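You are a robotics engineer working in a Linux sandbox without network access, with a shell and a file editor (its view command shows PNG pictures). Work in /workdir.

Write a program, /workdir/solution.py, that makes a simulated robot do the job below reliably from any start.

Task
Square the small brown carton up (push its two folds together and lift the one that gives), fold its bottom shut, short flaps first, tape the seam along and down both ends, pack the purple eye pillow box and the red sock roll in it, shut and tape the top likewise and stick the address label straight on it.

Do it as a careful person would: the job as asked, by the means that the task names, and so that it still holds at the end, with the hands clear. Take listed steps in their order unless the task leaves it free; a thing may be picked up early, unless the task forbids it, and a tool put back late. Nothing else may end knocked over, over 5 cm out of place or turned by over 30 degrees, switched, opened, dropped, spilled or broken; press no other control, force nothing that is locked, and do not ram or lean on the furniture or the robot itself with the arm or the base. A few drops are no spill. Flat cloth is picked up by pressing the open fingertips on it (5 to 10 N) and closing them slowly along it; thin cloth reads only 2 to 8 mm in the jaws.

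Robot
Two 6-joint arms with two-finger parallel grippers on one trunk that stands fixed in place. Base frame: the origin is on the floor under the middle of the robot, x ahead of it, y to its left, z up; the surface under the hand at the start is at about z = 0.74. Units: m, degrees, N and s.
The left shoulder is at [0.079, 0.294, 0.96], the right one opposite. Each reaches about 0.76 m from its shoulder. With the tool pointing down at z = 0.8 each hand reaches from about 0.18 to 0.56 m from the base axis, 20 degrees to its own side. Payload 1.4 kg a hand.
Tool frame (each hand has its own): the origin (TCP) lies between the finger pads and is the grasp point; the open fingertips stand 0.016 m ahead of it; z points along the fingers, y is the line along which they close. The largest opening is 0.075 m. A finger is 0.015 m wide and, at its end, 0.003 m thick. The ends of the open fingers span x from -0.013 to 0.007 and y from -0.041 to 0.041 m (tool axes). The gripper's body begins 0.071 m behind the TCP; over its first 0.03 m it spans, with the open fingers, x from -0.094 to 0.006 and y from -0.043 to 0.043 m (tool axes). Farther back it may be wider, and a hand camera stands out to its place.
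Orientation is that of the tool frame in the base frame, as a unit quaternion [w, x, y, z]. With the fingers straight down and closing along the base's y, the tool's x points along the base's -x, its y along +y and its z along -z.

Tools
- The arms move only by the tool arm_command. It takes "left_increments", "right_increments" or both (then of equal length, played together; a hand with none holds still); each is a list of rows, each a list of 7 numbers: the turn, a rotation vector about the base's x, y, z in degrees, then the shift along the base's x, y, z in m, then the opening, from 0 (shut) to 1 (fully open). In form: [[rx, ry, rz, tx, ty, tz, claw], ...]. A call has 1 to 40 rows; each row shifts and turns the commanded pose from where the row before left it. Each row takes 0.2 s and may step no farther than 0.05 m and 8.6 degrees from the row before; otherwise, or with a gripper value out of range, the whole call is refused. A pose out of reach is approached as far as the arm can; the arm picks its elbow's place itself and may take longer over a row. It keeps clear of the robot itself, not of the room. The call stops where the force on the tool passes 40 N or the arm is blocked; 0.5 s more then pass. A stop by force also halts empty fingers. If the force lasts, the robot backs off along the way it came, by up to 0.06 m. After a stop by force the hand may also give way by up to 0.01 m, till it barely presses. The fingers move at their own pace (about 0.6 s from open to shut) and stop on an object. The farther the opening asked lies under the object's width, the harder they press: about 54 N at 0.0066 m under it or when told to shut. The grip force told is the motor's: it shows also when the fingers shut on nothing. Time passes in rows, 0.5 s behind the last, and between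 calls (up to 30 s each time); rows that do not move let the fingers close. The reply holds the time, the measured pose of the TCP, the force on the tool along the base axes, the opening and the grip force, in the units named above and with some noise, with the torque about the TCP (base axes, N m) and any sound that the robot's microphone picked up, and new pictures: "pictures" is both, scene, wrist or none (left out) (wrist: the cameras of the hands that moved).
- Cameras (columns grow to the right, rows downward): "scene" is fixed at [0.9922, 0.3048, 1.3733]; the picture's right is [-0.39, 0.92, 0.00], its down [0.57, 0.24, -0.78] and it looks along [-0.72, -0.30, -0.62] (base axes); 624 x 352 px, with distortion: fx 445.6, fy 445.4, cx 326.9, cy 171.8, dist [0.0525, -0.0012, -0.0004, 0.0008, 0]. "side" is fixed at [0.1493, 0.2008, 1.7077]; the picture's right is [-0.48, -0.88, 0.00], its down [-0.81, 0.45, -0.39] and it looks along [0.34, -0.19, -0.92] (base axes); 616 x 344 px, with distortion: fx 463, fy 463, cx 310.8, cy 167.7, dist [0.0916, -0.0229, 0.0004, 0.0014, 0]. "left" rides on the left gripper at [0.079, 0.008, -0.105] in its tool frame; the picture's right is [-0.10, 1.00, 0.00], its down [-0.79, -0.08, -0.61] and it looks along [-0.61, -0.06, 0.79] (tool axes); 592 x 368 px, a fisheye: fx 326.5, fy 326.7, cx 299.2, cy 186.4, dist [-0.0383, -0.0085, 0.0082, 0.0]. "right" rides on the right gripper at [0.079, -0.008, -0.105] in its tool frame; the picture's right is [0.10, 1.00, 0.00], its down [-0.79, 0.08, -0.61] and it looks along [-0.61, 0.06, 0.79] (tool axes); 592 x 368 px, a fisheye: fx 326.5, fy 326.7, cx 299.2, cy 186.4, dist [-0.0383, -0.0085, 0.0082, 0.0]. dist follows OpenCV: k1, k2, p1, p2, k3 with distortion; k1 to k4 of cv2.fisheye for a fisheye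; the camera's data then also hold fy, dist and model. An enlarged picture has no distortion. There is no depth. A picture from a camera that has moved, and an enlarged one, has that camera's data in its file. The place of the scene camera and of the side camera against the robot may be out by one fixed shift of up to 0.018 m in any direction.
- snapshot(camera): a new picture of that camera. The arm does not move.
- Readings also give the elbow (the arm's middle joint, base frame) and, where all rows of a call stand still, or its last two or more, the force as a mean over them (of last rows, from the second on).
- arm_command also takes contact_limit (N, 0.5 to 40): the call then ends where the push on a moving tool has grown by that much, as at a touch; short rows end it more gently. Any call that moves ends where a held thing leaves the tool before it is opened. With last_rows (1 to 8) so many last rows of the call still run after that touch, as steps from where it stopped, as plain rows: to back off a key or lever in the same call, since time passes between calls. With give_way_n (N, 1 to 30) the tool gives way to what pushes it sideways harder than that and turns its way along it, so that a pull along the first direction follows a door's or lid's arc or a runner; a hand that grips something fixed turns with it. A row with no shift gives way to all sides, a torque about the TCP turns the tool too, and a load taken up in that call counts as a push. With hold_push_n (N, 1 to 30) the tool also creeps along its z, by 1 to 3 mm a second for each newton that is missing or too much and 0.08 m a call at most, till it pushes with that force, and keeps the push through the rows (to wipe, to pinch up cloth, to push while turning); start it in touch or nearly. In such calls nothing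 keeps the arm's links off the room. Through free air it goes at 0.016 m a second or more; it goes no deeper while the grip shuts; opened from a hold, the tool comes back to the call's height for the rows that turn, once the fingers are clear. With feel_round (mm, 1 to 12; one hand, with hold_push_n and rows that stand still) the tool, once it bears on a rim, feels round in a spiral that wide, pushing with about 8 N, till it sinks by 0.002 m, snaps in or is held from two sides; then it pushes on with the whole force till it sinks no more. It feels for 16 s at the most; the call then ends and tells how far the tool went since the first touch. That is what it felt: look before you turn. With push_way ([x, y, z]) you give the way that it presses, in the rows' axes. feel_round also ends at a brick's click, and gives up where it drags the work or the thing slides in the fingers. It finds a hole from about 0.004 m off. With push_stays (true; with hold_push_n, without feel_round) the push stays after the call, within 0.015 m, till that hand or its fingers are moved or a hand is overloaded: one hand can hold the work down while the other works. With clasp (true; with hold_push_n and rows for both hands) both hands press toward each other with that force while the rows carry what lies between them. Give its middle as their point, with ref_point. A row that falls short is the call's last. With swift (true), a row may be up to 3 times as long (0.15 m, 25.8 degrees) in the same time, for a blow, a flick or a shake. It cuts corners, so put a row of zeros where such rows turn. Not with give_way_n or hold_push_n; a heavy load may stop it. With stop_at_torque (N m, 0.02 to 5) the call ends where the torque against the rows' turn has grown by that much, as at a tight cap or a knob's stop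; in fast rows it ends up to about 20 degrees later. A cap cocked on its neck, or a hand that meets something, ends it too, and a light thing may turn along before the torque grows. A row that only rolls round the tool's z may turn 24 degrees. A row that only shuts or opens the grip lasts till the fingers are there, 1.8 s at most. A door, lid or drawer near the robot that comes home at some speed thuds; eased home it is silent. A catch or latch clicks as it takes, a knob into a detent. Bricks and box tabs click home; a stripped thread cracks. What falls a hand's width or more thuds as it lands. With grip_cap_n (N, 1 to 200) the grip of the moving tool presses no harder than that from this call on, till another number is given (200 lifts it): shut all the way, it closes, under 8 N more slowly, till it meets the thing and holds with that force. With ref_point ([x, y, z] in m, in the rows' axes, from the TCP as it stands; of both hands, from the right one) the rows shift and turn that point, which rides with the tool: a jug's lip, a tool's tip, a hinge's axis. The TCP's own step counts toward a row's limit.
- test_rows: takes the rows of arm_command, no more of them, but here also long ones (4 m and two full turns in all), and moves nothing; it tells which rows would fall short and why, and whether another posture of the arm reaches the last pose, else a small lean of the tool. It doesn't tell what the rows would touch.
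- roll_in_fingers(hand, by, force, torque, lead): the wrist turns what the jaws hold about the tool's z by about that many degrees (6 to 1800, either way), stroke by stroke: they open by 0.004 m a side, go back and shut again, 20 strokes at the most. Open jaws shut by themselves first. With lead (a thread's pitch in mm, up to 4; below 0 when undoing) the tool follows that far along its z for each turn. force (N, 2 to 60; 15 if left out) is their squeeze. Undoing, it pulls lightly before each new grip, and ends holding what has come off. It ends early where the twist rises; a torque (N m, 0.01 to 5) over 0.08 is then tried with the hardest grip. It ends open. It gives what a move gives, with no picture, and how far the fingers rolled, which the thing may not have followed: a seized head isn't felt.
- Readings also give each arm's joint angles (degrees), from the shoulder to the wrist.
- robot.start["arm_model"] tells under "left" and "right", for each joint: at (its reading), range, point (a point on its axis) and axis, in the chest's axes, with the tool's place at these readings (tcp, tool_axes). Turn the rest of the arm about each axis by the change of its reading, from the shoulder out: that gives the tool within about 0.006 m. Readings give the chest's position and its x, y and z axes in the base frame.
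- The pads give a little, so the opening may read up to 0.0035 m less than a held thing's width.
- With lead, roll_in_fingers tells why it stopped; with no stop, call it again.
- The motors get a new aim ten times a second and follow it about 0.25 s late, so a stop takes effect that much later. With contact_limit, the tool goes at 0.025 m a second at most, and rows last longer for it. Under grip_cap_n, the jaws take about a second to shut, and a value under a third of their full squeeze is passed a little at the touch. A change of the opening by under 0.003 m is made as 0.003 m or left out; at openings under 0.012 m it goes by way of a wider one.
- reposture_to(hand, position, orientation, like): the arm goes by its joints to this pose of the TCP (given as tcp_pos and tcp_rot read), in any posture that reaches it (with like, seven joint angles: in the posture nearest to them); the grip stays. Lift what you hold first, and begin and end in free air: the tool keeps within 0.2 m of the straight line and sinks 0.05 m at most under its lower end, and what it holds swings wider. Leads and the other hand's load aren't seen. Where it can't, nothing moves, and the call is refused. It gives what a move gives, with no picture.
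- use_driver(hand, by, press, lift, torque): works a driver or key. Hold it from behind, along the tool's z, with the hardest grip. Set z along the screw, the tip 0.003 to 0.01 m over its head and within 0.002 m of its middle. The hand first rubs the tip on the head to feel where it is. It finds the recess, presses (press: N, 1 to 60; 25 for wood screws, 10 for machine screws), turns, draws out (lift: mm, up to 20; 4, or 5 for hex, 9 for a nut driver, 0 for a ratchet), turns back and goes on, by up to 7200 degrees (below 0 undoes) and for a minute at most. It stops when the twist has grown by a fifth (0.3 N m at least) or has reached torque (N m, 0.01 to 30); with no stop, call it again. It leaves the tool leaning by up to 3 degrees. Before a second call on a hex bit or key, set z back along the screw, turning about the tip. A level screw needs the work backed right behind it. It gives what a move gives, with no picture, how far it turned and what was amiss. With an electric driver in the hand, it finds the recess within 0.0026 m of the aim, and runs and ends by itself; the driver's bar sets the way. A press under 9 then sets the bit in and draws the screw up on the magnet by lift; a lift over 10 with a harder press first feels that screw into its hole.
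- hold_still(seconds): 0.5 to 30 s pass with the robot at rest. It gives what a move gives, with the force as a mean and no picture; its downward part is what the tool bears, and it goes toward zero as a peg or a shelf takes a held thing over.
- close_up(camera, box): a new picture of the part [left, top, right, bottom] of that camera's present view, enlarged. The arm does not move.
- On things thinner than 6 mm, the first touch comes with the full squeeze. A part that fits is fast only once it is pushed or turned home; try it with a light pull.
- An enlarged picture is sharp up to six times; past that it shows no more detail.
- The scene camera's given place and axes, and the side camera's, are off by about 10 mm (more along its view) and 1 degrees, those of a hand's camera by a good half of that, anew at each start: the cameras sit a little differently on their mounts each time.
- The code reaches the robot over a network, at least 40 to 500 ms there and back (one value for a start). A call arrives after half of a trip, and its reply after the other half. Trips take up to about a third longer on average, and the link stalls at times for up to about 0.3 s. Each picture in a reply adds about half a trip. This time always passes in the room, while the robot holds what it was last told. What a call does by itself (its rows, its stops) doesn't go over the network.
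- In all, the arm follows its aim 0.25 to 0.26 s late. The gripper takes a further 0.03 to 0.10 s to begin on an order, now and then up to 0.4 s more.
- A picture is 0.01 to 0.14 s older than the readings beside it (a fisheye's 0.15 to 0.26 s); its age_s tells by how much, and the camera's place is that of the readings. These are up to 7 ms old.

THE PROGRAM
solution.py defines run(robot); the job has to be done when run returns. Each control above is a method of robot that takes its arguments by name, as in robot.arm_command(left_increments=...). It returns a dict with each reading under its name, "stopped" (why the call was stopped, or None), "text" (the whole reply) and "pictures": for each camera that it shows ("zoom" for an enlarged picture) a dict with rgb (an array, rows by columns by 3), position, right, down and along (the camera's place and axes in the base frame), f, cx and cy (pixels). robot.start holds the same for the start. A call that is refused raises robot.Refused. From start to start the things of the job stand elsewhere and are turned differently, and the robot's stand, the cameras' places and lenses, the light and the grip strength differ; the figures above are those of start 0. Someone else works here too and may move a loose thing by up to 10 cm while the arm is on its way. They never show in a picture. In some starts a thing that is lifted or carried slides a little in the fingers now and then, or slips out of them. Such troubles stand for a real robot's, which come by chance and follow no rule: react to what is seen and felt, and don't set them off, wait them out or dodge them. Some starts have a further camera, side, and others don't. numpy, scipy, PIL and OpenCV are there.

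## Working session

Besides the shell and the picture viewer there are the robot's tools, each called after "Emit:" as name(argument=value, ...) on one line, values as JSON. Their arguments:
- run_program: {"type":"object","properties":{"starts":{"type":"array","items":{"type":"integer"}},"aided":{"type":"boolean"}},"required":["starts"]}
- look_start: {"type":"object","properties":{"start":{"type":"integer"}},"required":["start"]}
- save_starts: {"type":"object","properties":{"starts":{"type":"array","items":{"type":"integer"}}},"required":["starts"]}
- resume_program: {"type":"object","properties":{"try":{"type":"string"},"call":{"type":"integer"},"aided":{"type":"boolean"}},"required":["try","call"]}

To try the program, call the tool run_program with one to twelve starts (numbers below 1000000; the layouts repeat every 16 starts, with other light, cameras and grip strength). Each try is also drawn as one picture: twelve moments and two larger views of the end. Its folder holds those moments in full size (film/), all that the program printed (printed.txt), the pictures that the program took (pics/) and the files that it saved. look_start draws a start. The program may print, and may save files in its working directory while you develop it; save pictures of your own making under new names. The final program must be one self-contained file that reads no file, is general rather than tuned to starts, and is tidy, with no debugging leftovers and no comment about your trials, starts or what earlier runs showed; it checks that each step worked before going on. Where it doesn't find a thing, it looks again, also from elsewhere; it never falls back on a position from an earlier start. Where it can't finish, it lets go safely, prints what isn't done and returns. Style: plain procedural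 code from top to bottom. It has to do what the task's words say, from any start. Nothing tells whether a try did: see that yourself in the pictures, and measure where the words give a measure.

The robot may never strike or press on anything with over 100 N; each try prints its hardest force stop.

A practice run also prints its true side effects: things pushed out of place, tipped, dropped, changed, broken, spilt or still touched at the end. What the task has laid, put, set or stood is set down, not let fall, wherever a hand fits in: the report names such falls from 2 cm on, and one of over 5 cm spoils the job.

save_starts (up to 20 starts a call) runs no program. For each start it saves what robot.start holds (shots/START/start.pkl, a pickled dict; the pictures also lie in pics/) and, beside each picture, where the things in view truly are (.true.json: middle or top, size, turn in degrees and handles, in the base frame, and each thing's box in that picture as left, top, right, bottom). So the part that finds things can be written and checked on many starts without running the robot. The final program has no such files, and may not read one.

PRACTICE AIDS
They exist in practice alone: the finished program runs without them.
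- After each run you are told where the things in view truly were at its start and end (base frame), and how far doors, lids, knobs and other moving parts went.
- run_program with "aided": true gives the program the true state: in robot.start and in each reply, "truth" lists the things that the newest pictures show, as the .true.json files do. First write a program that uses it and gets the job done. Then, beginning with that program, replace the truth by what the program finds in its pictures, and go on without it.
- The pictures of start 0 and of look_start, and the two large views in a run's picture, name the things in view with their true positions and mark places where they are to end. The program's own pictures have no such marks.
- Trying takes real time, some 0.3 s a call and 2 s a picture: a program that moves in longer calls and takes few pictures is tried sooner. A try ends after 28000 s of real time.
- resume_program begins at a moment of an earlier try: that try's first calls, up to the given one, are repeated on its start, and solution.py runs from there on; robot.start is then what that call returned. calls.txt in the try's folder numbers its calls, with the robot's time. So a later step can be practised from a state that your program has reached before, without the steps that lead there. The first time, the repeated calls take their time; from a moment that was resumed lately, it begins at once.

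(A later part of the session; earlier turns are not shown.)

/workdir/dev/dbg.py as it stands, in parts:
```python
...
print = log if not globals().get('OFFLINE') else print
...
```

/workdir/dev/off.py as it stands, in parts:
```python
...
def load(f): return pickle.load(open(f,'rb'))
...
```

```bash
cd /workdir; cat dev/a_base.py dev/b_move.py dev/c_cam.py
```

```text
import math
import numpy as np
import cv2
from scipy.optimize import least_squares
from scipy.spatial.transform import Rotation

TABLE = 0.74
SIGN = {"left": 1.0, "right": -1.0}
LOW = np.array([-148.0, -88.0, 2.0, -88.0, 2.0, -118.0])
HIGH = np.array([173.0, 118.0, 175.0, 88.0, 178.0, 118.0])
EX, EY, EZ = np.eye(3)


def vec(*a):
    return np.array(a, float)


def unit(v):
    v = np.asarray(v, float)
    return v / np.linalg.norm(v)


def turn(axis, degrees):
    return cv2.Rodrigues(unit(axis) * math.radians(degrees))[0]


def rot(v):
    return cv2.Rodrigues(np.asarray(v, float))[0]


def unrot(R):
    return Rotation.from_matrix(R).as_rotvec()


def pose(R, p):
    T = np.eye(4)
    T[:3, :3], T[:3, 3] = R, p
    return T


def inv(T):
    return pose(T[:3, :3].T, -T[:3, :3].T @ T[:3, 3])


def apply(T, p):
    return np.asarray(p, float) @ T[:3, :3].T + T[:3, 3]


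def aim(z, x):
    """Tool axes with the fingers along z and the camera's side towards x."""
    z = unit(z)
    x = unit(np.asarray(x, float) - z * np.dot(x, z))
    return np.column_stack([x, np.cross(z, x), z])


def links(hand, q):
    """Frames of the six links and of the tool, for joint angles in degrees."""
    s = SIGN[hand]
    T = pose(turn(EZ, -s * q[0]), (0.06, 0.3 * s, 0.96))
    out = [T]
    for shift, axis, angle in (((0.02, 0, 0), EY, q[1]), ((0, 0, 0.264), EY, q[2] - 90),
                               ((0.245, 0, 0.06), EY, q[3]), ((0.074, 0, 0), EZ, s * (q[4] - 90)),
                               ((0, 0, 0), EX, -s * q[5])):
        T = T @ pose(turn(axis, angle), shift)
        out.append(T)
    out.append(T @ pose(aim(EX, -EZ), (0.1663, 0, -0.044)))
    return out


def joints_for(hand, T):
    """Joint angles for a tool pose, and the margin (degrees) to the nearest limit."""
    s = SIGN[hand]
    w = apply(T, (-0.044, 0, -0.1663)) - (0.06, 0.3 * s, 0.96)
    yaw = math.atan2(w[1], w[0])
    R = turn(EZ, -math.degrees(yaw)) @ T[:3, :3]
    side = math.asin(np.clip(R[1, 2], -1, 1))
    pitch = math.atan2(-R[2, 2], R[0, 2])
    x = (turn(EY, math.degrees(pitch)) @ turn(EZ, math.degrees(side))).T @ R[:, 0]
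    roll = math.atan2(x[1], -x[2])
    r = math.hypot(w[0], w[1]) - 0.02 - 0.074 * math.cos(pitch)
    h = w[2] + 0.074 * math.sin(pitch)
    upper, fore, d = 0.264, math.hypot(0.245, 0.06), math.hypot(r, h)
    far = max(0.0, d - (upper + fore))
    bend = math.acos(np.clip((d * d - upper ** 2 - fore ** 2) / (2 * upper * fore), -1, 1))
    q1 = math.degrees(math.atan2(r, h) - math.atan2(fore * math.sin(bend), upper + fore * math.cos(bend)))
    q2 = math.degrees(bend + math.atan2(0.06, 0.245))
    q = vec(-s * math.degrees(yaw), q1, q2, math.degrees(pitch) - q1 - q2 + 90,
            90 + s * math.degrees(side), -s * math.degrees(roll))
    margin = min(np.min(q - LOW), np.min(HIGH - q), math.degrees(bend) - 15 - 1000 * far)
    return q, margin


def read_pose(reply, hand):
    w, x, y, z = reply[hand + "_tcp_rot"]
    return pose(Rotation.from_quat([x, y, z, w]).as_matrix(), reply[hand + "_tcp_pos"])


def read_joints(reply, hand):
    return np.array(reply[hand + "_joint angles"], float)[[0, 1, 3, 4, 5, 6]]


# ---------------------------------------------------------------- motion
# Poses are true ones in the base frame; S["errors"] turns them into what each arm reads.

S = {}
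OTHER = {"left": "right", "right": "left"}
TIP = vec(0, 0, 0.013)


class Trouble(Exception):
    pass


def begin(robot):
    S.clear()
    S.update(robot=robot, reply=robot.start, claw={h: 1.0 for h in SIGN}, load={h: None for h in SIGN},
             errors={h: np.zeros(18) for h in SIGN}, things={}, brown={})
    S["goal"] = {h: tool(h) for h in SIGN}


def stand(hand, errors):
    shoulder = pose(np.eye(3), (0.06, 0.3 * SIGN[hand], 0.96))
    return shoulder @ pose(rot(np.radians(errors[6:9])), errors[9:12] / 1000) @ inv(shoulder)


def true_links(hand, q, errors=None):
    errors = S["errors"][hand] if errors is None else errors
    return stand(hand, errors) @ np.array(links(hand, q + errors[:6]))


def joints(hand, T):
    """The joint readings at which the tool truly is at T, and their margin to the limits."""
    errors = S["errors"][hand]
    q = joints_for(hand, inv(stand(hand, errors)) @ T)
    return q[0] - errors[:6], min(q[1] + 8, np.min(q[0] - errors[:6] - LOW), np.min(HIGH - q[0] + errors[:6]))


def tool(hand):
    return true_links(hand, joints_for(hand, read_pose(S["reply"], hand))[0])[-1]


def at_tip(R, p, point=TIP):
    return pose(R, np.asarray(p, float) - R @ point)


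def shifted(T, d):
    return pose(T[:3, :3], T[:3, 3] + np.asarray(d, float))


def backed(T, d):
    return shifted(T, -d * T[:3, 2])


def between(A, B, t):
    R = rot(unrot(B[:3, :3] @ A[:3, :3].T) * t) @ A[:3, :3]
    return pose(R, A[:3, 3] + t * (B[:3, 3] - A[:3, 3]))


def gap(A, B):
    return np.linalg.norm(B[:3, 3] - A[:3, 3]), math.degrees(np.linalg.norm(unrot(B[:3, :3] @ A[:3, :3].T)))


def command_pose(hand, T):
    return links(hand, np.clip(joints(hand, T)[0], LOW + 1, HIGH - 1))[-1]


def move(paths, claw=None, step=0.02, wait=0, **options):
    """Leads the hands through their lists of poses together; returns why it stopped, or None."""
    paths = {h: (list(p) if isinstance(p, list) else [p]) for h, p in paths.items()}
    for h, c in (claw or {}).items():
        S["claw"][h] = c
        paths.setdefault(h, [S["goal"][h]])
    track = {h: [S["goal"][h]] for h in paths}
    for k in range(max(len(p) for p in paths.values())):
        legs = {h: (track[h][-1], p[min(k, len(p) - 1)]) for h, p in paths.items()}
        gaps = [gap(*leg) for leg in legs.values()]
        n = max(1, math.ceil(max(max(d / step, a / min(7.5, 300 * step)) for d, a in gaps) - 1e-6))
        for h, leg in legs.items():
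            track[h] += [between(*leg, (i + 1) / n) for i in range(n)]
    rows = {}
    for h, poses in track.items():
        told = [command_pose(h, T) for T in poses + poses[-1:] * wait]
        rows[h] = [np.r_[np.degrees(unrot(B[:3, :3] @ A[:3, :3].T)), B[:3, 3] - A[:3, 3], S["claw"][h]].round(7).tolist()
                   for A, B in zip(told, told[1:])]
    for k in range(0, len(rows[h]), 40):
        S["reply"] = S["robot"].arm_command(**{h + "_increments": r[k:k + 40] for h, r in rows.items()}, **options)
        if S["reply"]["stopped"]:
            S["goal"].update({h: tool(h) for h in paths})
            return S["reply"]["stopped"]
    S["goal"].update({h: poses[-1] for h, poses in track.items()})
    return None


def settle(targets, tries=3, tolerance=0.002):
    """In free air, takes out what the soft joints leave between the aim and the tool."""
    for _ in range(tries):
        off = {h: T for h, T in targets.items() if max(gap(tool(h), T)[0] / tolerance, gap(tool(h), T)[1] / 1.5) > 1}
        if not off:
            break
        S["goal"].update({h: tool(h) for h in off})
        move(off)


def hand_balls(width):
    """Balls (x, y, z, radius) that cover a hand, in its tool frame."""
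    balls = [(-0.044, 0, -0.12, 0.036), (-0.044, 0, -0.165, 0.042), (0.088, 0, -0.12, 0.018),
             (0.055, 0, -0.124, 0.012), (0.025, 0, -0.127, 0.012), (0, 0, -0.128, 0.012)]
    for s in (-1, 1):
        y = s * width / 2
        balls += [(-0.001, y + s * 0.002, 0.009, 0.006), (-0.005, y + s * 0.003, -0.006, 0.01),
                  (-0.011, y + s * 0.005, -0.025, 0.015), (-0.008, y + s * 0.01, -0.05, 0.016),
                  (-0.036, y + s * 0.01, -0.05, 0.016)]
        balls += [(x, s * max(width / 2 + 0.01, 0.027), -0.08, 0.02) for x in (-0.01, -0.044, -0.078)]
    return np.array(balls)


def arm_balls(hand, q):
    frames = true_links(hand, q)
    balls = hand_balls(0.075 * S["claw"][hand])
    if S["load"][hand] is not None:
        balls = np.vstack([balls, S["load"][hand]])
    parts = [(frames[6], balls),
             (frames[3], np.array([(0, 0, 0, 0.042), (0.03, 0, 0.04, 0.035), (0.074, 0, 0.045, 0.038)])),
             (frames[2], np.array([(0, 0, 0, 0.05)] + [(x, 0, 0.06, 0.04) for x in (0.02, 0.08, 0.14, 0.2)])),
             (frames[1], np.array([(0, 0, z, 0.045) for z in (0.07, 0.135, 0.2)]))]
    return np.vstack([np.column_stack([apply(T, b[:, :3]), b[:, 3]]) for T, b in parts])


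def room(balls, slabs):
    """The least distance between balls and slabs."""
    T, half = np.array([s[0] for s in slabs]), np.array([s[1] for s in slabs])
    d = np.abs(np.einsum("sbi,sij->sbj", balls[None, :, :3] - T[:, None, :3, 3], T[:, :3, :3])) - half[:, None]
    return (np.linalg.norm(np.maximum(d, 0), axis=2) + np.minimum(d.max(2), 0) - balls[:, 3]).min()


def clearance(hand, q, skip=(), other=None):
    """How far an arm keeps from the table, the things on it, the robot's plate and the other arm."""
    balls = arm_balls(hand, q)
    slabs = [(pose(np.eye(3), (0.02, 0, 0.88)), vec(0.11, 0.39, 0.03))]
    slabs += [s for name, thing in S["things"].items() if name not in skip for s in thing]
    least = room(balls[:-3], slabs)
    if "table" not in skip:
        least = min(least, (balls[:, 2] - balls[:, 3]).min() - TABLE)
    if "arm" not in skip:
        other = arm_balls(OTHER[hand], joints(OTHER[hand], S["goal"][OTHER[hand]])[0]) if other is None else other
        apart = np.linalg.norm(balls[:, None, :3] - other[None, :, :3], axis=2) - balls[:, None, 3] - other[None, :, 3]
        least = min(least, apart.min() - 0.01)
    return least


def route(hand, T, skip=(), spare=0.025):
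    """Poses that lead the hand by its joints to T, clear of everything; None where there is no way."""
    a, b = joints(hand, S["goal"][hand])[0], joints(hand, T)[0]
    a, b = np.clip(a, LOW + 1.5, HIGH - 1.5), np.clip(b, LOW + 1.5, HIGH - 1.5)
    other = arm_balls(OTHER[hand], joints(OTHER[hand], S["goal"][OTHER[hand]])[0])
    weight = vec(1, 1, 0.9, 0.5, 0.4, 0.25)
    ends = [(q, clearance(hand, q, skip, other) - 0.002) for q in (a, b)]

    def free(q):
        need = min([spare] + [c + 0.0012 * np.linalg.norm((q - e) * weight) for e, c in ends])
        return clearance(hand, q, skip, other) >= need

    def line(p, q):
        n = max(1, math.ceil(np.linalg.norm((q - p) * weight) / 2.5))
        return [p + (q - p) * (k + 1) / n for k in range(n)]

    def open_line(p, q):
        points = line(p, q)
        return all(free(x) for k in (4, 2, 1, 3, 0) for x in points[k::5])

    way = [a, b]
    if not open_line(a, b):
        chance = np.random.default_rng(0)
        trees = [[(a, None)], [(b, None)]]
        for k in range(1500):
            side = k % 2
            centre = (a, b, (a + b) / 2 - (0, 25, 10, 0, 0, 0))[chance.integers(3)]
            q = np.clip(centre + chance.normal(size=6) * chance.uniform(3, 30) / weight ** 0.7, LOW + 5, HIGH - 5)
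            q[2] = max(q[2], 35)
            near = [min(t, key=lambda node: np.linalg.norm((node[0] - q) * weight)) for t in trees]
            if not free(q) or not open_line(near[side][0], q):
                continue
            trees[side].append((q, near[side]))
            if open_line(q, near[1 - side][0]):
                way = [q]
                while near[0]:
                    way, near[0] = [near[0][0]] + way, near[0][1]
                while near[1]:
                    way, near[1] = way + [near[1][0]], near[1][1]
                break
        else:
            return None
        for _ in range(25):
            i, j = sorted(chance.uniform(0, len(way) - 1, 2))
            p, q = (way[int(t)] + (way[int(t) + 1] - way[int(t)]) * (t % 1) for t in (i, j))
            if int(i) != int(j) and open_line(p, q):
                way = way[:int(i) + 1] + [p, q] + way[int(j) + 1:]
    points = [x for p, q in zip(way, way[1:]) for x in line(p, q)]
    poses, last = [], S["goal"][hand]
    for P, following in zip(*(lambda c: (c, c[1:]))([true_links(hand, q)[-1] for q in points])):
        d, angle = gap(last, following)
        if d > 0.04 or angle > 7.4:
            poses.append(P)
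            last = P
    return poses + [T]


def travel(hand, T, claw=None, skip=(), step=0.04, exact=False):
    if claw is not None:
        S["claw"][hand], claw = max(claw, S["claw"][hand]), {hand: claw}
    poses = route(hand, T, skip) or route(hand, T, skip, 0.008)
    if poses is None:
        raise Trouble(f"the {hand} arm finds no clear way")
    stopped = move({hand: poses}, claw, step)
    if stopped:
        raise Trouble(f"the {hand} arm met something on its way")
    settle({hand: T}, *((3, 0.002) if exact else (1, 0.012)))


# ---------------------------------------------------------------- cameras

def camera_pose(pic):
    u, _, v = np.linalg.svd(np.column_stack([pic["right"], pic["down"], pic["along"]]))
    return pose(u @ v, pic["position"])


def project(pic, T, points):
    """Pixels of base-frame points in a picture whose camera stands at T."""
    p = (np.asarray(points, float) - T[:3, 3]) @ T[:3, :3]
    k = pic.get("dist")
    if pic.get("model") == "fisheye":
        r = np.hypot(p[..., 0], p[..., 1]) + 1e-12
        a = np.arctan2(r, p[..., 2])
        s = a * (1 + k[0] * a ** 2 + k[1] * a ** 4 + k[2] * a ** 6 + k[3] * a ** 8) / r
        x, y = p[..., 0] * s, p[..., 1] * s
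    else:
        z = np.maximum(p[..., 2], 1e-3)
        x, y = p[..., 0] / z, p[..., 1] / z
        if k is not None:
            r = np.minimum(x * x + y * y, 2.0)
            s = 1 + k[0] * r + k[1] * r * r + k[4] * r ** 3
            x, y = (x * s + 2 * k[2] * x * y + k[3] * (r + 2 * x * x), y * s + k[2] * (r + 2 * y * y) + 2 * k[3] * x * y)
    return np.stack([pic["f"] * x + pic["cx"], pic.get("fy", pic["f"]) * y + pic["cy"]], -1)


def rays(pic, T, pixels):
    """Unit directions in the base frame that the pixels look along."""
    pixels = np.asarray(pixels, float)
    x = (pixels[..., 0] - pic["cx"]) / pic["f"]
    y = (pixels[..., 1] - pic["cy"]) / pic.get("fy", pic["f"])
    k = pic.get("dist")
    r = np.hypot(x, y) + 1e-12
    a = r.copy()
    if pic.get("model") == "fisheye":
        for _ in range(8):
            a = r / (1 + k[0] * a ** 2 + k[1] * a ** 4 + k[2] * a ** 6 + k[3] * a ** 8)
    else:
        for _ in range(0 if k is None else 8):
            a = r / (1 + k[0] * a ** 2 + k[1] * a ** 4 + k[4] * a ** 6)
        a = np.arctan(a)
    return np.stack([x / r * np.sin(a), y / r * np.sin(a), np.cos(a)], -1) @ T[:3, :3].T


def on_level(pic, T, pixels, z):
    d = rays(pic, T, pixels)
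    return T[:3, 3] + d * ((z - T[2, 3]) / np.minimum(d[..., 2:], -1e-3))
```

```bash
cd /workdir; cat dev/d_fit.py dev/e_cal.py
```

```text
# ---------------------------------------------------------------- shapes, and fitting them to pictures

LENGTH, WIDTH, HEIGHT, BOARD, FLAP = 0.22, 0.15, 0.1015, 0.0035, 0.076


def carton_slabs(T, skew, flaps):
    """The carton's panels as (pose, half size): four walls, four bottom flaps, four top flaps.

    Its frame has x along the length, y from the front wall to the back wall and z from bottom to top.
    Walls and flaps go front, left, back, right; a flap is open at 0 degrees and shut at 90.
    """
    lean = vec(-math.cos(math.radians(skew)), math.sin(math.radians(skew)), 0) * WIDTH
    a, b = vec(-LENGTH / 2, -WIDTH / 2, 0), vec(LENGTH / 2, -WIDTH / 2, 0)
    corners = [a, b, b + lean, a + lean]
    walls, ends = [], [[], []]
    for k in range(4):
        p, q = corners[k], corners[(k + 1) % 4]
        along, size = unit(q - p), np.linalg.norm(q - p)
        inward = vec(-along[1], along[0], 0)
        middle = (p + q) / 2 - inward * BOARD / 2
        high = HEIGHT / 2 - BOARD * (k % 2)
        walls.append((T @ pose(np.column_stack([along, inward, EZ]), middle), vec(size / 2, BOARD / 2, high)))
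        for end, up in enumerate((-EZ, EZ)):
            angle = math.radians(flaps[4 * end + k])
            out = up * math.cos(angle) + inward * math.sin(angle)
            R = np.column_stack([along, np.cross(out, along), out])
            ends[end].append((T @ pose(R, middle + up * high + out * FLAP / 2),
                              vec(size / 2 - (0.005 if k % 2 else 0.001), BOARD / 2, FLAP / 2)))
    return walls + ends[0] + ends[1]


def cast(slabs, origin, directions):
    """Distance to the first slab along each ray (inf where there is none), and the normal there."""
    depth, normal = np.full(len(directions), np.inf), np.zeros((len(directions), 3))
    for T, half in slabs:
        o, d = (origin - T[:3, 3]) @ T[:3, :3], directions @ T[:3, :3]
        d = np.where(np.abs(d) < 1e-9, 1e-9, d)
        near, far = (-np.sign(d) * half - o) / d, (np.sign(d) * half - o) / d
        face, t = near.argmax(1), near.max(1)
        hit = (t < far.min(1)) & (t > 0) & (t < depth)
        depth[hit] = t[hit]
        normal[hit] = T[:3, :3].T[face[hit]] * -np.sign(d[hit, face[hit]])[:, None]
    return depth, normal


def slab_edges(half, spacing):
    """Points along a slab's edges in its own frame, with the edges' directions."""
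    points, ways = [], []
    for k in range(3):
        n = int(2 * half[k] / spacing)
        if n < 2:
            continue
        for s in (-1, 1):
            for t in (-1, 1):
                p = np.zeros((n, 3))
                p[:, k] = (np.arange(n) + 0.5) / n * 2 - 1
                p[:, (k + 1) % 3], p[:, (k + 2) % 3] = s, t
                points.append(p * half)
                ways.append(np.tile(np.eye(3)[k], (n, 1)))
    return np.vstack(points), np.vstack(ways)


def gripper_parts(width):
    """Corner points of the convex parts of a hand, in its tool frame."""
    def block(xs, ys, zs):
        return [(x, y, z) for x in xs for y in ys for z in zs]
    parts = []
    for s in (-1, 1):
        y = s * width / 2
        middle = block((-0.056, 0.008), (y, y + s * 0.026), (-0.055,))
        parts.append(block((-0.009, 0.007), (y, y + s * 0.003), (0.016,)) + middle)
        parts.append(middle + block((-0.094, 0.008), (y, y + s * 0.028), (-0.065, -0.075)))
    side = max(0.045, width / 2 + 0.028)
    parts.append(block((-0.094, 0.008), (-side, side), (-0.068, -0.1)))
    parts.append(block((-0.085, -0.012), (-0.032, 0.032), (-0.1, -0.2)))
    parts.append(block((-0.012, 0.102), (-0.014, 0.014), (-0.106, -0.136)))
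    return [np.array(p) for p in parts]


def hull_mask(pic, C, parts):
    """The pixels that convex parts, given by their corners in the base frame, cover."""
    mask = np.zeros(pic["rgb"].shape[:2], np.uint8)
    t = np.linspace(0, 1, 5)[:, None, None, None]
    for p in parts:
        p = (p[:, None] * t + p[None] * (1 - t)).reshape(-1, 3)
        p = p[(p - C[:3, 3]) @ C[:3, 2] > 0.012]
        if len(p) > 2:
            cv2.fillConvexPoly(mask, cv2.convexHull(np.clip(project(pic, C, p), -5000, 5000).astype(np.int32)), 1)
    return mask


def grow(mask, n):
    return cv2.dilate(mask.astype(np.uint8), cv2.getStructuringElement(cv2.MORPH_ELLIPSE, (2 * n + 1, 2 * n + 1))) > 0


def tint(rgb):
    """Logarithms of red over green and of blue over green, which shade hardly changes."""
    v = np.log(np.asarray(rgb, np.float32) + 6)
    return np.stack([v[..., 0] - v[..., 1], v[..., 2] - v[..., 1]], -1)


def sample(image, pixels):
    pixels = np.asarray(pixels, np.float32)
    flat = pixels.reshape(-1, 2)
    flat = np.vstack([flat, np.zeros((-len(flat) % 512, 2), np.float32)]).reshape(-1, 512, 2)
    out = cv2.remap(image, flat[..., 0], flat[..., 1], cv2.INTER_LINEAR, borderMode=cv2.BORDER_REPLICATE)
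    return out.reshape(-1, *image.shape[2:])[:pixels.size // 2].reshape(pixels.shape[:-1] + image.shape[2:])


def find_edges(view, C, slabs, reach, inner=False, spacing=0.01):
    """Pairs points on the slabs' visible edges with the edges that the picture shows near them."""
    pic, eye = view["pic"], C[:3, 3]
    parts = [slab_edges(half, spacing) for _, half in slabs]
    index = np.concatenate([np.full(len(p), k) for k, (p, _) in enumerate(parts)])
    local = np.vstack([p for p, _ in parts])
    world = np.vstack([apply(T, p) for (T, _), (p, _) in zip(slabs, parts)])
    way = np.vstack([w @ T[:3, :3].T for (T, _), (_, w) in zip(slabs, parts)])
    at = project(pic, C, world)
    along = project(pic, C, world + 0.001 * way) - at
    along /= np.linalg.norm(along, axis=1, keepdims=True) + 1e-9
    normal = along[:, ::-1] * (1, -1)
    far = np.linalg.norm(world - eye, axis=1)
    rows, columns = pic["rgb"].shape[:2]
    keep = ((world - eye) @ C[:3, 2] > 0.02) & (at > 3).all(1) & (at < (columns - 4, rows - 4)).all(1)
    keep &= cast(slabs, eye, (world - eye) / far[:, None])[0] > far - 0.001
    index, local, at, along, normal, far = (v[keep] for v in (index, local, at, along, normal, far))
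    if not len(at):
        return None
    (d0, n0), (d1, n1) = (cast(slabs, eye, rays(pic, C, at + s * 0.7 * normal)) for s in (-1, 1))
    normal[np.isinf(d0)] *= -1
    outline = np.isinf(d0) != np.isinf(d1)
    outline &= np.isinf(cast(slabs, eye, rays(pic, C, at + 4 * normal))[0])
    keep = outline.copy()
    if inner:
        (d2, n2), (d3, n3) = (cast(slabs, eye, rays(pic, C, at + s * 5 * normal)) for s in (-1, 1))
        both = np.isfinite(d0) & np.isfinite(d1) & np.isfinite(d2) & np.isfinite(d3)
        with np.errstate(invalid="ignore"):
            keep |= both & ((np.abs(d0 - d1) > 0.012) | (((n0 * n1).sum(1) < 0.8) & ((n2 * n3).sum(1) < 0.8)))
    index, local, at, along, normal, far, outline = (v[keep] for v in (index, local, at, along, normal, far, outline))
    if not len(at):
        return None
    steps = np.arange(-reach - 3, reach + 4)
    grid = (at[:, None, None] + normal[:, None, None] * steps[None, :, None, None]
            + along[:, None, None] * np.arange(-2, 3)[None, None, :, None])
    colour, like, hidden = (sample(view[k], grid).mean(2) for k in ("tone", "like", "hidden"))
    hidden = np.maximum(hidden, ((grid < 0) | (grid > (columns - 1, rows - 1))).any((2, 3)))
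    change = np.linalg.norm(colour[:, 2:] - colour[:, :-2], axis=2)
    strong = change[:, 2:-2]
    peak = (strong >= change[:, 1:-3]) & (strong >= change[:, 3:-1])
    inside, outside = like[:, :-6], like[:, 6:]
    worth = np.where(outline[:, None], np.clip(inside - outside, 0.03, 1) * inside, 0.5 * np.minimum(inside, outside))
    seen = (hidden[:, :-6] < 0.1) & (hidden[:, 6:] < 0.1) & (hidden[:, 3:-3] < 0.1)
    score = np.minimum(strong / 0.12, 1) * worth * peak * seen * np.exp(-0.5 * (steps[3:-3] / reach) ** 2)
    best, n = score.argmax(1), np.arange(len(at))
    a, b, c = (change[n, best + k] for k in (1, 2, 3))
    offset = steps[3:-3][best] + np.clip(0.5 * (a - c) / np.minimum(a - 2 * b + c, -1e-6), -0.5, 0.5)
    weight = score[n, best]
    return dict(index=index, local=local, normal=normal, found=at + normal * offset[:, None], offset=offset,
                weight=np.where(weight > 0.08, np.sqrt(weight), 0), outline=outline, open=seen[:, reach])


def edge_misses(view, C, slabs, edges):
    T = np.array([T for T, _ in slabs])[edges["index"]]
    world = np.einsum("nij,nj->ni", T[:, :3, :3], edges["local"]) + T[:, :3, 3]
    return ((project(view["pic"], C, world) - edges["found"]) * edges["normal"]).sum(1)


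def fit_edges(views, model, x0, spread, reaches=(24, 16, 10, 6, 4, 3), inner=False, centre=None):
    """Moves the numbers x, each within about its spread, till model(x) lies on the pictures' edges.

    model(x) gives the slabs and each view's camera pose. Returns x and the share of edges that agree.
    """
    x, spread = np.array(x0, float), np.array(spread, float)
    centre = x.copy() if centre is None else np.array(centre, float)
    for reach in reaches:
        slabs, cameras = model(x)
        found = [find_edges(v, C, slabs, reach, inner and reach <= 6) for v, C in zip(views, cameras)]
        if all(e is None for e in found):
            return x, 0.0
        weight, outline, shown = (np.concatenate([e[k] for e in found if e]) for k in ("weight", "outline", "open"))

        def misses(x):
            slabs, cameras = model(x)
            return np.concatenate([edge_misses(v, C, slabs, e) for v, C, e in zip(views, cameras, found) if e])
        r = misses(x)
        J = np.column_stack([(misses(x + 0.01 * d) - r) / 0.01 for d in np.diag(spread)])
        u, step = (x - centre) / spread, np.zeros(len(x))
        for scale in np.geomspace(reach, max(0.8, reach / 5), 8):
            w = weight ** 2 / (1 + ((r + J @ step) / scale) ** 2) ** 2 / max(1.5, reach / 4) ** 2
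            step = -np.linalg.solve((J.T * w) @ J + np.eye(len(x)), (J.T * w) @ r + u)
        x += step * spread
    agree = (np.abs(misses(x)) < 2) & (weight > 0)
    return x, (agree & outline & shown).sum() / max(20, (outline & shown).sum())


# ---------------------------------------------------------------- pictures, and what the arms truly do

USUAL = np.r_[0, 0.8, 0, 0, 0, 0, 0, -1, np.zeros(10)]
SPREAD = np.r_[1.5, 1.5, 1.5, 3.5, 2, 2, 0.5, 0.4, 0.5, 10, 6, 6, 0.5, 0.5, 0.5, 5, 5, 15]
FINGERTIPS = np.array([(0.0054, -0.0397, 0.0142), (0.0054, 0.0397, 0.0142)])


def mount(hand, errors):
    """The hand camera's pose in the tool frame."""
    s = SIGN[hand]
    u, _, v = np.linalg.svd([[-0.0975 * s, -0.7868, -0.6094], [0.9952, -0.0773 * s, -0.0593 * s], [0, -0.6122, 0.7907]])
    return pose(u @ v, (0.079, 0.0078 * s, -0.105)) @ pose(rot(np.radians(errors[12:15])), errors[15:] / 1000)


def box_corners(slab):
    return apply(slab[0], np.array([(x, y, z) for x in (-1, 1) for y in (-1, 1) for z in (-1, 1)]) * slab[1])


def make_view(hand, pic, widths, other):
    """A hand camera's picture with its true pose, how much each pixel looks like card, and what the arms hide."""
    rgb = pic["rgb"]
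    q = joints_for(hand, camera_pose(pic) @ inv(mount(hand, np.zeros(18))))[0]
    T = true_links(hand, q)[-1]
    C = T @ mount(hand, S["errors"][hand])
    smooth = cv2.GaussianBlur(rgb, (0, 0), 1)
    view = dict(hand=hand, pic=pic, q=q, T=T, C=C, tint=tint(smooth), tone=np.log(rgb.astype(np.float32) + 25))
    parts = [apply(T, p) for p in gripper_parts(widths[hand])[:5]]
    parts += [apply(other[6], p) for p in gripper_parts(widths[OTHER[hand]])]
    parts += [box_corners((other[3] @ pose(np.eye(3), (0.04, 0, 0.02)), vec(0.075, 0.04, 0.06))),
              box_corners((other[2] @ pose(np.eye(3), (0.12, 0, 0.05)), vec(0.16, 0.04, 0.045)))]
    view["arms"] = hull_mask(pic, C, parts)
    view["hidden"] = grow(view["arms"], 20).astype(np.float32)
    if hand in S["brown"]:
        rate_card(view)
    return view


def rate_card(view):
    off = (view["tint"] - S["brown"][view["hand"]]) / (0.085, 0.13)
    view["like"] = np.exp(-0.5 * (off ** 2).sum(2)).astype(np.float32)
    grey = (view["like"] < 0.1) & (off[..., 0] > -5.5) & (off[..., 0] < 0) & (view["pic"]["rgb"].max(2) < 125)
    slack = 8 if S["errors"][view["hand"]][15:].any() else 22
    view["hidden"] = grow(grow(view["arms"], slack) & grey | (cv2.erode(view["arms"], np.ones((2 * slack, 2 * slack))) > 0), 3).astype(np.float32)


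def look(hand):
    pic = S["robot"].snapshot(camera=hand)["pictures"][hand]
    other = true_links(OTHER[hand], read_joints(S["reply"], OTHER[hand]))
    return make_view(hand, pic, {h: S["reply"][h + "_grip_width"] for h in SIGN}, other)


def level_map(view, image, z, cell=0.004):
    """The picture laid on a level plane, on a grid that starts at (0.1, -0.8); and where it shows anything."""
    x, y = np.meshgrid(np.arange(0.1, 0.9, cell), np.arange(-0.8, 0.8, cell), indexing="ij")
    points = np.stack([x, y, np.full_like(x, z)], -1)
    at = project(view["pic"], view["C"], points)
    shown = (at > 1).all(2) & (at < np.array(image.shape[1::-1]) - 2).all(2) & (sample(view["hidden"], at) < 0.5)
    return sample(image.astype(np.float32), at), shown


def best_rectangle(score, size, yaws, rim=0.03, cell=0.004):
    """Middle and turn of the rectangle that has the most score within and the least round it."""
    n = int((math.hypot(*size) / 2 + rim) / cell) + 1
    x, y = np.meshgrid(*[np.arange(-n, n + 1) * cell] * 2, indexing="ij")
    best = (-np.inf,)
    for yaw in yaws:
        c, s = math.cos(math.radians(yaw)), math.sin(math.radians(yaw))
        out = np.maximum(np.abs(c * x + s * y) - size[0] / 2, np.abs(c * y - s * x) - size[1] / 2)
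        kernel = ((out < 0) * 2.0 - (out < rim)) / (out < 0).sum()
        total = cv2.filter2D(score.astype(np.float32), -1, kernel.astype(np.float32), borderType=cv2.BORDER_CONSTANT)
        i, j = np.unravel_index(total.argmax(), total.shape)
        best = max(best, (total[i, j], 0.1 + i * cell, -0.8 + j * cell, yaw))
    return best


def flat_pose(x, y, yaw):
    """The frame of the flat carton whose outline has its middle at x, y."""
    R = turn(EZ, yaw) @ np.column_stack([EY, EZ, EX])
    return pose(R, vec(x, y, TABLE + BOARD + WIDTH / 2) + R[:, 0] * WIDTH / 2)


def green_of(view):
    t = view["tint"]
    return (t[..., 0] < S["brown"].get(view["hand"], (0.3,))[0] - 0.55) & (t[..., 1] < 0.05) & (view["pic"]["rgb"][..., 1] > 35)


def find_flat_carton(views):
    """Learns the card's colour from what lies on the green mat, and finds the flat carton roughly."""
    total, count = 0, 0
    for view in views:
        green, shown = level_map(view, green_of(view), TABLE)
        green = cv2.morphologyEx(((green > 0.5) & shown).astype(np.uint8), cv2.MORPH_OPEN, np.ones((2, 2)))
        green[:25], green[160:], green[:, :110], green[:, 300:] = 0, 0, 0, 0
        if green.sum() < 300:
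            continue
        within = cv2.fillConvexPoly(np.zeros_like(green), cv2.convexHull(cv2.findNonZero(green)), 1) > 0
        colour = level_map(view, view["tint"], TABLE)[0][within & shown & ~grow(green, 3)]
        S["brown"][view["hand"]] = np.median(colour[colour[:, 0] - colour[:, 1] > np.median(colour[:, 0] - colour[:, 1]) - 0.05], 0)
        rate_card(view)
        like, shown = level_map(view, view["like"] * (view["like"] > 0.4), TABLE + 0.01)
        total = total + np.where(grow(within, 16), like - 0.3, -0.1) * shown
        count = count + shown
    if len(S["brown"]) < 2:
        return None
    found = best_rectangle(total / np.maximum(count, 1), (HEIGHT + 2 * FLAP, LENGTH + WIDTH), range(-45, 46, 3))
    return found[1:] if found[0] > 0.25 else None


def see_fingertips(hand, views):
    """The open fingertips' pixels, from the mean of pictures with changing backgrounds."""
    mean = np.mean([v["pic"]["rgb"][..., :2].mean(2) for v in views], 0).astype(np.float32)
    tips = []
    for u, v in project(views[0]["pic"], mount(hand, np.zeros(18)), FINGERTIPS).astype(int):
        window = mean[v - 55:v + 65, u - 55:u + 55]
        limit = (np.percentile(window[-25:], 15) + np.median(window[:55])) / 2
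        dark = (cv2.resize(window, None, fx=4, fy=4, interpolation=cv2.INTER_CUBIC) < limit).astype(np.uint8)
        _, labels, boxes, _ = cv2.connectedComponentsWithStats(cv2.morphologyEx(dark, cv2.MORPH_OPEN, np.ones((5, 5))))
        k = np.bincount(labels[-1][labels[-1] > 0]).argmax()
        top = boxes[k, 1]
        tips.append((u - 55.5 + (np.flatnonzero(labels[top + 6] == k).mean() + 0.5) / 4, v - 55.5 + top / 4))
    return np.array(tips)


def camera_on(view, slabs, reaches):
    """Where the camera must be for the slabs to lie on the picture, and how firmly that is known."""
    def camera(x):
        return view["C"] @ pose(rot(x[:3]), x[3:])
    x, share = fit_edges([view], lambda x: (slabs, [camera(x)]), np.zeros(6), [0.06] * 3 + [0.015] * 3, reaches)
    C = camera(x)
    edges = find_edges(view, C, slabs, 3)
    if share < 0.5:
        return None
    edges = {k: v[(edges["weight"] > 0) & (np.abs(edges["offset"]) < 1.5)] for k, v in edges.items()}
    r = edge_misses(view, C, slabs, edges)
    J = np.column_stack([(edge_misses(view, C @ pose(rot(d[:3]), d[3:]), slabs, edges) - r) / 1e-5 for d in np.eye(6) * 1e-5])
    doubt = np.linalg.inv(J.T @ J / 8 + np.eye(6)) + np.diag([0.002] * 3 + [0.0007] * 3) ** 2
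    return C, np.linalg.cholesky(np.linalg.inv(doubt)).T


def solve_errors(views, tips, place, doubt=(0.03, 0.03, 5)):
    """Fits both arms' errors and the flat carton's place to the cameras' poses against the carton."""
    views = [v for v in views if v.get("against")]

    def misses(x):
        errors = {"left": USUAL + x[:18] * SPREAD, "right": USUAL + x[18:36] * SPREAD}
        carton = flat_pose(*(place + x[36:] * doubt))
        out = [x]
        for v in views:
            e = errors[v["hand"]]
            E = inv(carton @ v["against"][0]) @ true_links(v["hand"], v["q"], e)[-1] @ mount(v["hand"], e)
            r = v["against"][1] @ np.r_[unrot(E[:3, :3]), E[:3, 3]]
            out.append(r / (1 + r @ r / 30) ** 0.25)
        for h, (pic, pixels) in tips.items():
            out.append((project(pic, mount(h, errors[h]), FINGERTIPS) - pixels).ravel() / 0.7)
        return np.concatenate(out)
    x = least_squares(misses, np.zeros(39), ftol=1e-4).x
    S["errors"] = {"left": USUAL + x[:18] * SPREAD, "right": USUAL + x[18:36] * SPREAD}
    S["goal"] = {h: tool(h) for h in SIGN}
    return place + x[36:] * doubt


def viewpoints(hand, target, count, chance):
    """Tool poses in widely differing postures whose camera has the target in the upper middle of its picture."""
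    found = []
    while len(found) < 60:
        q = chance.uniform((-15, -25, 35, 0, 35, -105), (70, 65, 150, 82, 145, 105))
        T = links(hand, q)[-1]
        d = apply(inv(T @ mount(hand, np.zeros(18))), target)
        far = np.linalg.norm(d)
        if (0.29 < far < 0.42 and abs(d[0]) < 0.2 * far and -0.33 * far < d[1] < -0.12 * far and d[2] > 0
                and T[2, 3] > 0.88 and SIGN[hand] * T[1, 3] > -0.12 and clearance(hand, q) > 0.04):
            found.append(q)
    chosen = [joints(hand, S["goal"][hand])[0]]
    for _ in range(count):
        chosen.append(max(found, key=lambda q: min(np.linalg.norm((q - c) * (1, 1, 1, 1, 1, 0.4)) for c in chosen)))
    order = [chosen.pop(0)]
    while chosen:
        order.append(chosen.pop(int(np.argmin([np.abs((q - order[-1]) * (1, 1, 1, 1, 1, 0.6)).max() for q in chosen]))))
    return order[1:]


def rest_pose(hand):
    return links(hand, vec(-25, -25, 125, 55, 90, 0))[-1]


def calibrate(given=None):
    """Looks at the flat carton from many postures to learn each arm's errors; returns the carton's place."""
    S["things"]["leaflet"] = [(pose(turn(EY, 18), (0.66, 0.02, 0.87)), vec(0.04, 0.35, 0.15))]
    S["things"]["clutter"] = [(pose(np.eye(3), (0.5, 0, TABLE)), vec(0.3, 0.8, 0.08))]
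    views = []
    for hand, q in (("left", (25, -20, 110, 70, 95, 25)), ("right", (25, -20, 110, 70, 95, 25))):
        travel(hand, links(hand, vec(*q))[-1], 1.0)
    views = [look(hand) for hand in SIGN]
    place = find_flat_carton(views)
    if place is None:
        raise Trouble("the flat carton is not to be seen")
    place, doubt = np.array(place), (0.03, 0.03, 5)
    if given is not None:
        place, doubt = np.array(given), (0.0003, 0.0003, 0.3)
    chance, tips = np.random.default_rng(1), {}

    def measure(view, reaches):
        carton = flat_pose(*place)
        view["C"] = true_links(view["hand"], view["q"])[-1] @ mount(view["hand"], S["errors"][view["hand"]])
        seen = camera_on(view, carton_slabs(carton, 2, [0] * 8), reaches)
        view["against"] = seen and (inv(carton) @ seen[0], seen[1])

    for view in views:
        measure(view, (48, 36, 24, 16, 10, 6, 4, 3))
    for hand in SIGN:
        travel(OTHER[hand], rest_pose(OTHER[hand]))
        for k, q in enumerate(viewpoints(hand, vec(*place[:2], TABLE), 7, chance)):
            if k in (0, 2, 4):
                place = solve_errors(views, tips, place, doubt)
            travel(hand, true_links(hand, q)[-1])
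            views.append(look(hand))
            measure(views[-1], (40, 28, 16, 10, 6, 4, 3))
        own = [v for v in views if v["hand"] == hand]
        tips[hand] = own[0]["pic"], see_fingertips(hand, own)
    place = solve_errors(views, tips, place, doubt)
    for view in views:
        measure(view, (10, 6, 4, 3))
    place = solve_errors(views, tips, place, doubt)
    S["views"] = views
    if min(sum(bool(v["against"]) for v in views if v["hand"] == h) for h in SIGN) < 5:
        raise Trouble("the hands' cameras do not show the carton well enough")
    return place
```

```bash
cd /workdir; cat dev/dbg.py dev/off.py dev/x05.py dev/x03.py
```

```text
# ---- development helpers
import pickle, time
from PIL import Image
np.set_printoptions(precision=4, suppress=True, linewidth=200)
def shot(name, cam, box=None):
    r = S['robot'].snapshot(camera=cam) if box is None else S['robot'].close_up(camera=cam, box=[int(b) for b in box])
    p = dict(list(r['pictures'].values())[0])
    Image.fromarray(p['rgb']).save(f'z_{name}.png')
    S['truth'] = r.get('truth')
    pickle.dump(dict(pic=p, reply={k: v for k, v in S['reply'].items() if k != 'pictures'}, truth=r.get('truth')), open(f'z_{name}.pkl', 'wb'))
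    return p
def cam0(cam):
    if 'cams' not in S: S['cams'] = {}
    if cam not in S['cams']:
        S['cams'][cam] = S['robot'].start.get('pictures', {}).get(cam) or S['robot'].snapshot(camera=cam)['pictures'][cam]
    return S['cams'][cam]
def zoom(name, cam, centre, half):
    p = cam0(cam); T = camera_pose(p)
    c = project(p, T, np.array(centre, float)); h = half * p['f'] / np.linalg.norm(np.array(centre) - T[:3, 3])
    H, W = p['rgb'].shape[:2]
    return shot(name, cam, [max(0, c[0] - h), max(0, c[1] - h), min(W, c[0] + h), min(H, c[1] + h)])
def truth(name):
    for t in S.get('truth') or []:
        if t['name'].endswith(name): return t
def angles():
    out = []
    for t in S.get('truth') or []:
        n = t['name'].replace('small brown carton', 'C')
        if 'now' in t: out.append(''.join(w[0] for w in n.split()[1:]) + '=%.0f' % t['now'])
        elif n == 'C': out.insert(0, 'C %s yaw %s tilt %s' % (t['centre'], t['yaw'], t['tilt']))
    return ' '.join(out[:1] + sorted(out[1:]))
def say(tag, *hands):
    r = S['reply']
    for h in hands:
        M, G = tool(h), S['goal'][h]
        print(tag, h[0], 't', r['time'], 'p', M[:3, 3], 'err', ((M[:3, 3] - G[:3, 3]) * 1000).round(1), round(gap(M, G)[1], 1), 'F', r[h + '_wrist_force'], 'w', r[h + '_grip_width'], 'm %.0f' % joints(h, M)[1], (r['stopped'] or '')[:90])
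def log(*a):
    with open('log.txt', 'a') as f: f.write(' '.join(str(x) for x in a) + '\n')
print = log if not globals().get('OFFLINE') else print

def true_place():
    S['truth'] = S['robot'].start['truth']
    b = truth('back wall'); c = truth('back top flap')['centre']; a = truth('left wall')['centre']
    d = np.array(a) - b['centre']; yaw = math.degrees(math.atan2(d[1], d[0])) - 90
    m = np.array(b['centre']) + unit(d * (1, 1, 0)) * 0.075
    return vec(m[0], m[1], yaw)
def save_state(name='state'):
    pickle.dump({k: v for k, v in S.items() if k not in ('robot', 'views', 'cams')} | {'reply': {k: v for k, v in S['reply'].items() if k != 'pictures'}}, open(name + '.pkl', 'wb'))
    print('STATE', name, 'time', S['reply']['time'])
def load_state(robot, path):
    S.clear(); S.update(pickle.load(open('/workdir/runs/' + path + '.pkl', 'rb'))); S['robot'] = robot
    if 'left_tcp_pos' in robot.start: S['reply'] = robot.start
def draw_fit(v, slabs, C=None, inner=True, name=None):
    C = v['C'] if C is None else C
    im = v['pic']['rgb'].copy(); hid = v['hidden'] > 0; im[hid] = im[hid] // 4 * 3 + np.uint8([0, 0, 50])
    e = find_edges(v, C, slabs, 3, inner)
    if e:
        for f, n, o, w in zip(e['found'], e['normal'], e['offset'], e['weight']):
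            u = f - n * o; cv2.circle(im, (int(round(u[0])), int(round(u[1]))), 1, (0, 255, 0) if w > 0 and abs(o) < 1.8 else (255, 0, 0), -1)
    if name: Image.fromarray(im).save(f'z_{name}.png')
    return im
import glob,pickle,sys,os,json
OFFLINE=True
for _f in sorted(glob.glob('/workdir/dev/[a-h]_*.py'))+['/workdir/dev/dbg.py']: exec(compile(open(_f).read(),_f,'exec'))
def load(f): return pickle.load(open(f,'rb'))
def sheet(ims,cols,out='/tmp/a.png',scale=1):
    ims=[cv2.resize(i,None,fx=scale,fy=scale) if scale!=1 else i for i in ims]
    h=max(i.shape[0] for i in ims); w=max(i.shape[1] for i in ims)
    M=np.zeros((h*((len(ims)+cols-1)//cols),w*cols,3),np.uint8)
    for k,i in enumerate(ims):
        if i.ndim==2: i=np.dstack([i]*3)
        M[(k//cols)*h:(k//cols)*h+i.shape[0],(k%cols)*w:(k%cols)*w+i.shape[1]]=i
    cv2.imwrite(out,M[...,::-1])
def run(robot):
    begin(robot); t=time.process_time()
    tp=true_place()
    place=calibrate(tp)
    print(tp,place,time.process_time()-t); print(S['errors']['left'].round(1)); print(S['errors']['right'].round(1))
    for k,v in enumerate(S['views']): draw_fit(v,carton_slabs(flat_pose(*place),2,[0]*8),inner=False,name=k)
    S['place']=place
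    move({'left':S['goal']['left']})
    save_state()
TIP=vec(0,0,0.010)
def at_tip(R,p): return pose(R,np.asarray(p,float)-R@TIP)
def run(robot):
    begin(robot); cam0('scene')
    c=vec(0.44,0.015,0.74)
    RL=aim((0,-1,-1),-EX); RR=aim((0,1,-1),-EX)
    L=at_tip(RL,c+(0,0.11+0.012,0.02)); R=at_tip(RR,c+(0,-0.26-0.015,0.02))
    print(joints_for('left',L),joints_for('right',R))
    move({'left':swing('left',shifted(L,(0,0,0.1))),'right':swing('right',shifted(R,(0,0,0.1)))},{'left':0,'right':0},step=0.04)
    move({'left':L,'right':R}); settle({'left':L,'right':R}); say('pre','left','right')
    for h,T in (('left',L),('right',R)):
        print(move({h:shifted(T,(0,0,-0.04))},step=0.004,contact_limit=4)); say('touch',h)
    print(S['reply']['text'][:300])
    zoom('0','scene',c+(0,-0.06,0.05),0.16); print(angles())
    zl=tool('left')[2,3]; zr=tool('right')[2,3]
    L=shifted(tool('left'),(0,-0.01,0.002)); R=shifted(tool('right'),(0,0.03,0.002))
    move({'left':L,'right':R},step=0.005); say('in','left','right')
    zoom('1','scene',c+(0,-0.06,0.05),0.16); print(angles())
    k=2
    for a0,a1 in ((5,20),(20,45),(45,70),(70,90),(90,110)):
        path=[at_tip(RR,c+(0,-0.11-0.135*math.cos(a)+0.0,0.135*math.sin(a))) for a in np.radians(np.linspace(a0,a1,5)[1:])]
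        move({'right':path},step=0.008); say(a1,'left','right')
        zoom(k,'scene',c+(0,-0.06,0.05),0.16); print(angles()); k+=1
    move({'right':shifted(S['goal']['right'],(0,-0.12,0.02))})
    zoom(k,'scene',c+(0,-0.06,0.05),0.16); print(angles()); k+=1
    robot.hold_still(seconds=10)
    zoom(k,'scene',c+(0,-0.06,0.05),0.16); print(angles()); k+=1
```

View /workdir/start0/pics/000_scene.png

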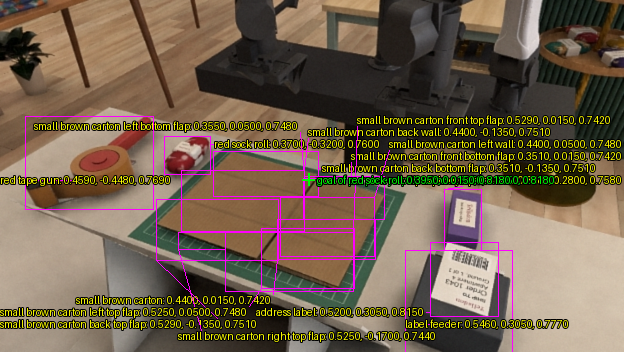

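View /workdir/start0/pics/000_side.png

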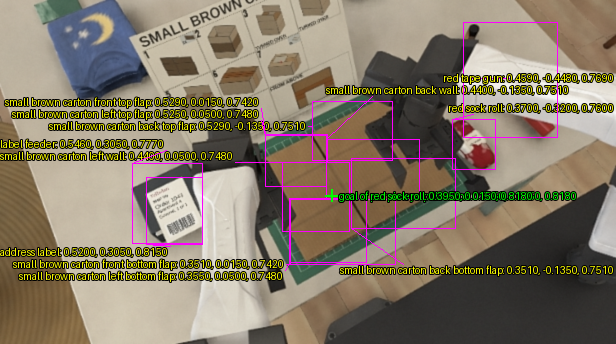

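```bash
cd /workdir; ls shots/0 shots/0/pics; python3 -c "
import json
for t in json.load(open('shots/0/pics/000_side.true.json')) if 0 else []: pass
import glob
f=sorted(glob.glob('shots/0/pics/*side*.true.json'))[0]
d=json.load(open(f))
for t in (d if isinstance(d,list) else d.get('things',d)): print(t)
"
```

```text
shots/0:
pics
start.pkl

shots/0/pics:
000_left.json
000_left.png
000_left.true.json
000_right.json
000_right.png
000_right.true.json
000_scene.json
000_scene.png
000_scene.true.json
000_side.json
000_side.png
000_side.true.json
{'name': 'small brown carton', 'centre': [0.44, 0.015, 0.742], 'size': [0.22, 0.101, 0.004], 'yaw': -90.0, 'tilt': 0, 'foot_top_z': [0.74, 0.743]}
{'name': 'purple eye pillow box', 'centre': [0.338, 0.28, 0.758], 'size': [0.052, 0.125, 0.036], 'yaw': -84.0, 'tilt': 0, 'foot_top_z': [0.74, 0.776]}
{'name': 'small brown carton inside', 'top': [0.395, 0.015, 0.818], 'size': [0.208, 0.138], 'yaw': -90.0}
{'name': 'red sock roll', 'centre': [0.37, -0.32, 0.76], 'size': [0.052, 0.116, 0.04], 'yaw': -86.0, 'tilt': 0, 'foot_top_z': [0.74, 0.78], 'box': [452, 119, 495, 169]}
{'name': 'address label', 'centre': [0.52, 0.305, 0.815], 'size': [0.076, 0.114, 0.0], 'yaw': -90.0, 'tilt': 0, 'foot_top_z': [0.814, 0.816], 'box': [146, 177, 202, 244]}
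{'name': 'small brown carton back bottom flap', 'centre': [0.351, -0.135, 0.751], 'handles': [[0.321, -0.171, 0.751]], 'moves': 'turns', 'axis': [0.0, -1.0, 0.0], 'pivot': [0.389, -0.135, 0.751], 'now': 0.0, 'shut_open': [90.0, 0.0], 'box': [351, 158, 455, 228]}
{'name': 'small brown carton back wall', 'centre': [0.44, -0.135, 0.751], 'moves': 'turns', 'axis': [-1.0, 0.0, 0.0], 'pivot': [0.44, -0.245, 0.749], 'now': 178.0, 'shut_open': [90.0, 0.0], 'box': [326, 139, 419, 199]}
{'name': 'small brown carton front bottom flap', 'centre': [0.351, 0.015, 0.742], 'handles': [[0.321, 0.051, 0.742]], 'moves': 'turns', 'axis': [0.0, 1.0, 0.0], 'pivot': [0.389, 0.015, 0.742], 'now': 0.0, 'shut_open': [90.0, 0.0], 'box': [290, 199, 395, 264]}
{'name': 'small brown carton left bottom flap', 'centre': [0.355, 0.05, 0.748], 'handles': [[0.325, 0.026, 0.749]], 'moves': 'turns', 'axis': [0.0, -1.0, 0.03], 'pivot': [0.393, 0.05, 0.748], 'now': 0.0, 'shut_open': [90.0, 0.0], 'box': [289, 198, 366, 262]}
{'name': 'small brown carton left wall', 'centre': [0.44, 0.05, 0.748], 'moves': 'turns', 'axis': [-1.0, 0.0, 0.0], 'pivot': [0.44, -0.025, 0.749], 'now': 2.0, 'shut_open': [90.0, 0.0], 'box': [282, 162, 349, 231]}
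{'name': 'label feeder', 'centre': [0.546, 0.305, 0.777], 'size': [0.12, 0.118, 0.075], 'yaw': -90.0, 'tilt': 0, 'foot_top_z': [0.74, 0.815], 'box': [132, 163, 202, 243]}
{'name': 'small brown carton back top flap', 'centre': [0.529, -0.135, 0.751], 'handles': [[0.559, -0.135, 0.751]], 'moves': 'turns', 'axis': [0.0, 1.0, 0.0], 'pivot': [0.491, -0.135, 0.751], 'now': 0.0, 'shut_open': [90.0, 0.0], 'box': [312, 101, 392, 160]}
{'name': 'small brown carton right top flap', 'centre': [0.525, -0.17, 0.744], 'handles': [[0.555, -0.17, 0.744]], 'moves': 'turns', 'axis': [0.0, -1.0, 0.03], 'pivot': [0.487, -0.17, 0.744], 'now': -0.0, 'shut_open': [90.0, 0.0]}
{'name': 'small brown carton left top flap', 'centre': [0.525, 0.05, 0.748], 'handles': [[0.555, 0.05, 0.748]], 'moves': 'turns', 'axis': [0.0, 1.0, -0.03], 'pivot': [0.487, 0.05, 0.748], 'now': 0.0, 'shut_open': [90.0, 0.0], 'box': [265, 135, 326, 186]}
{'name': 'small brown carton front top flap', 'centre': [0.529, 0.015, 0.742], 'handles': [[0.559, 0.015, 0.742]], 'moves': 'turns', 'axis': [0.0, -1.0, 0.0], 'pivot': [0.491, 0.015, 0.742], 'now': 0.0, 'shut_open': [90.0, 0.0], 'box': [265, 134, 327, 162]}
{'name': 'red tape gun', 'centre': [0.459, -0.448, 0.769], 'size': [0.307, 0.125, 0.058], 'yaw': 5.0, 'tilt': 0, 'foot_top_z': [0.74, 0.798], 'handles': [[0.367, -0.473, 0.769]], 'box': [463, 22, 557, 137]}
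```

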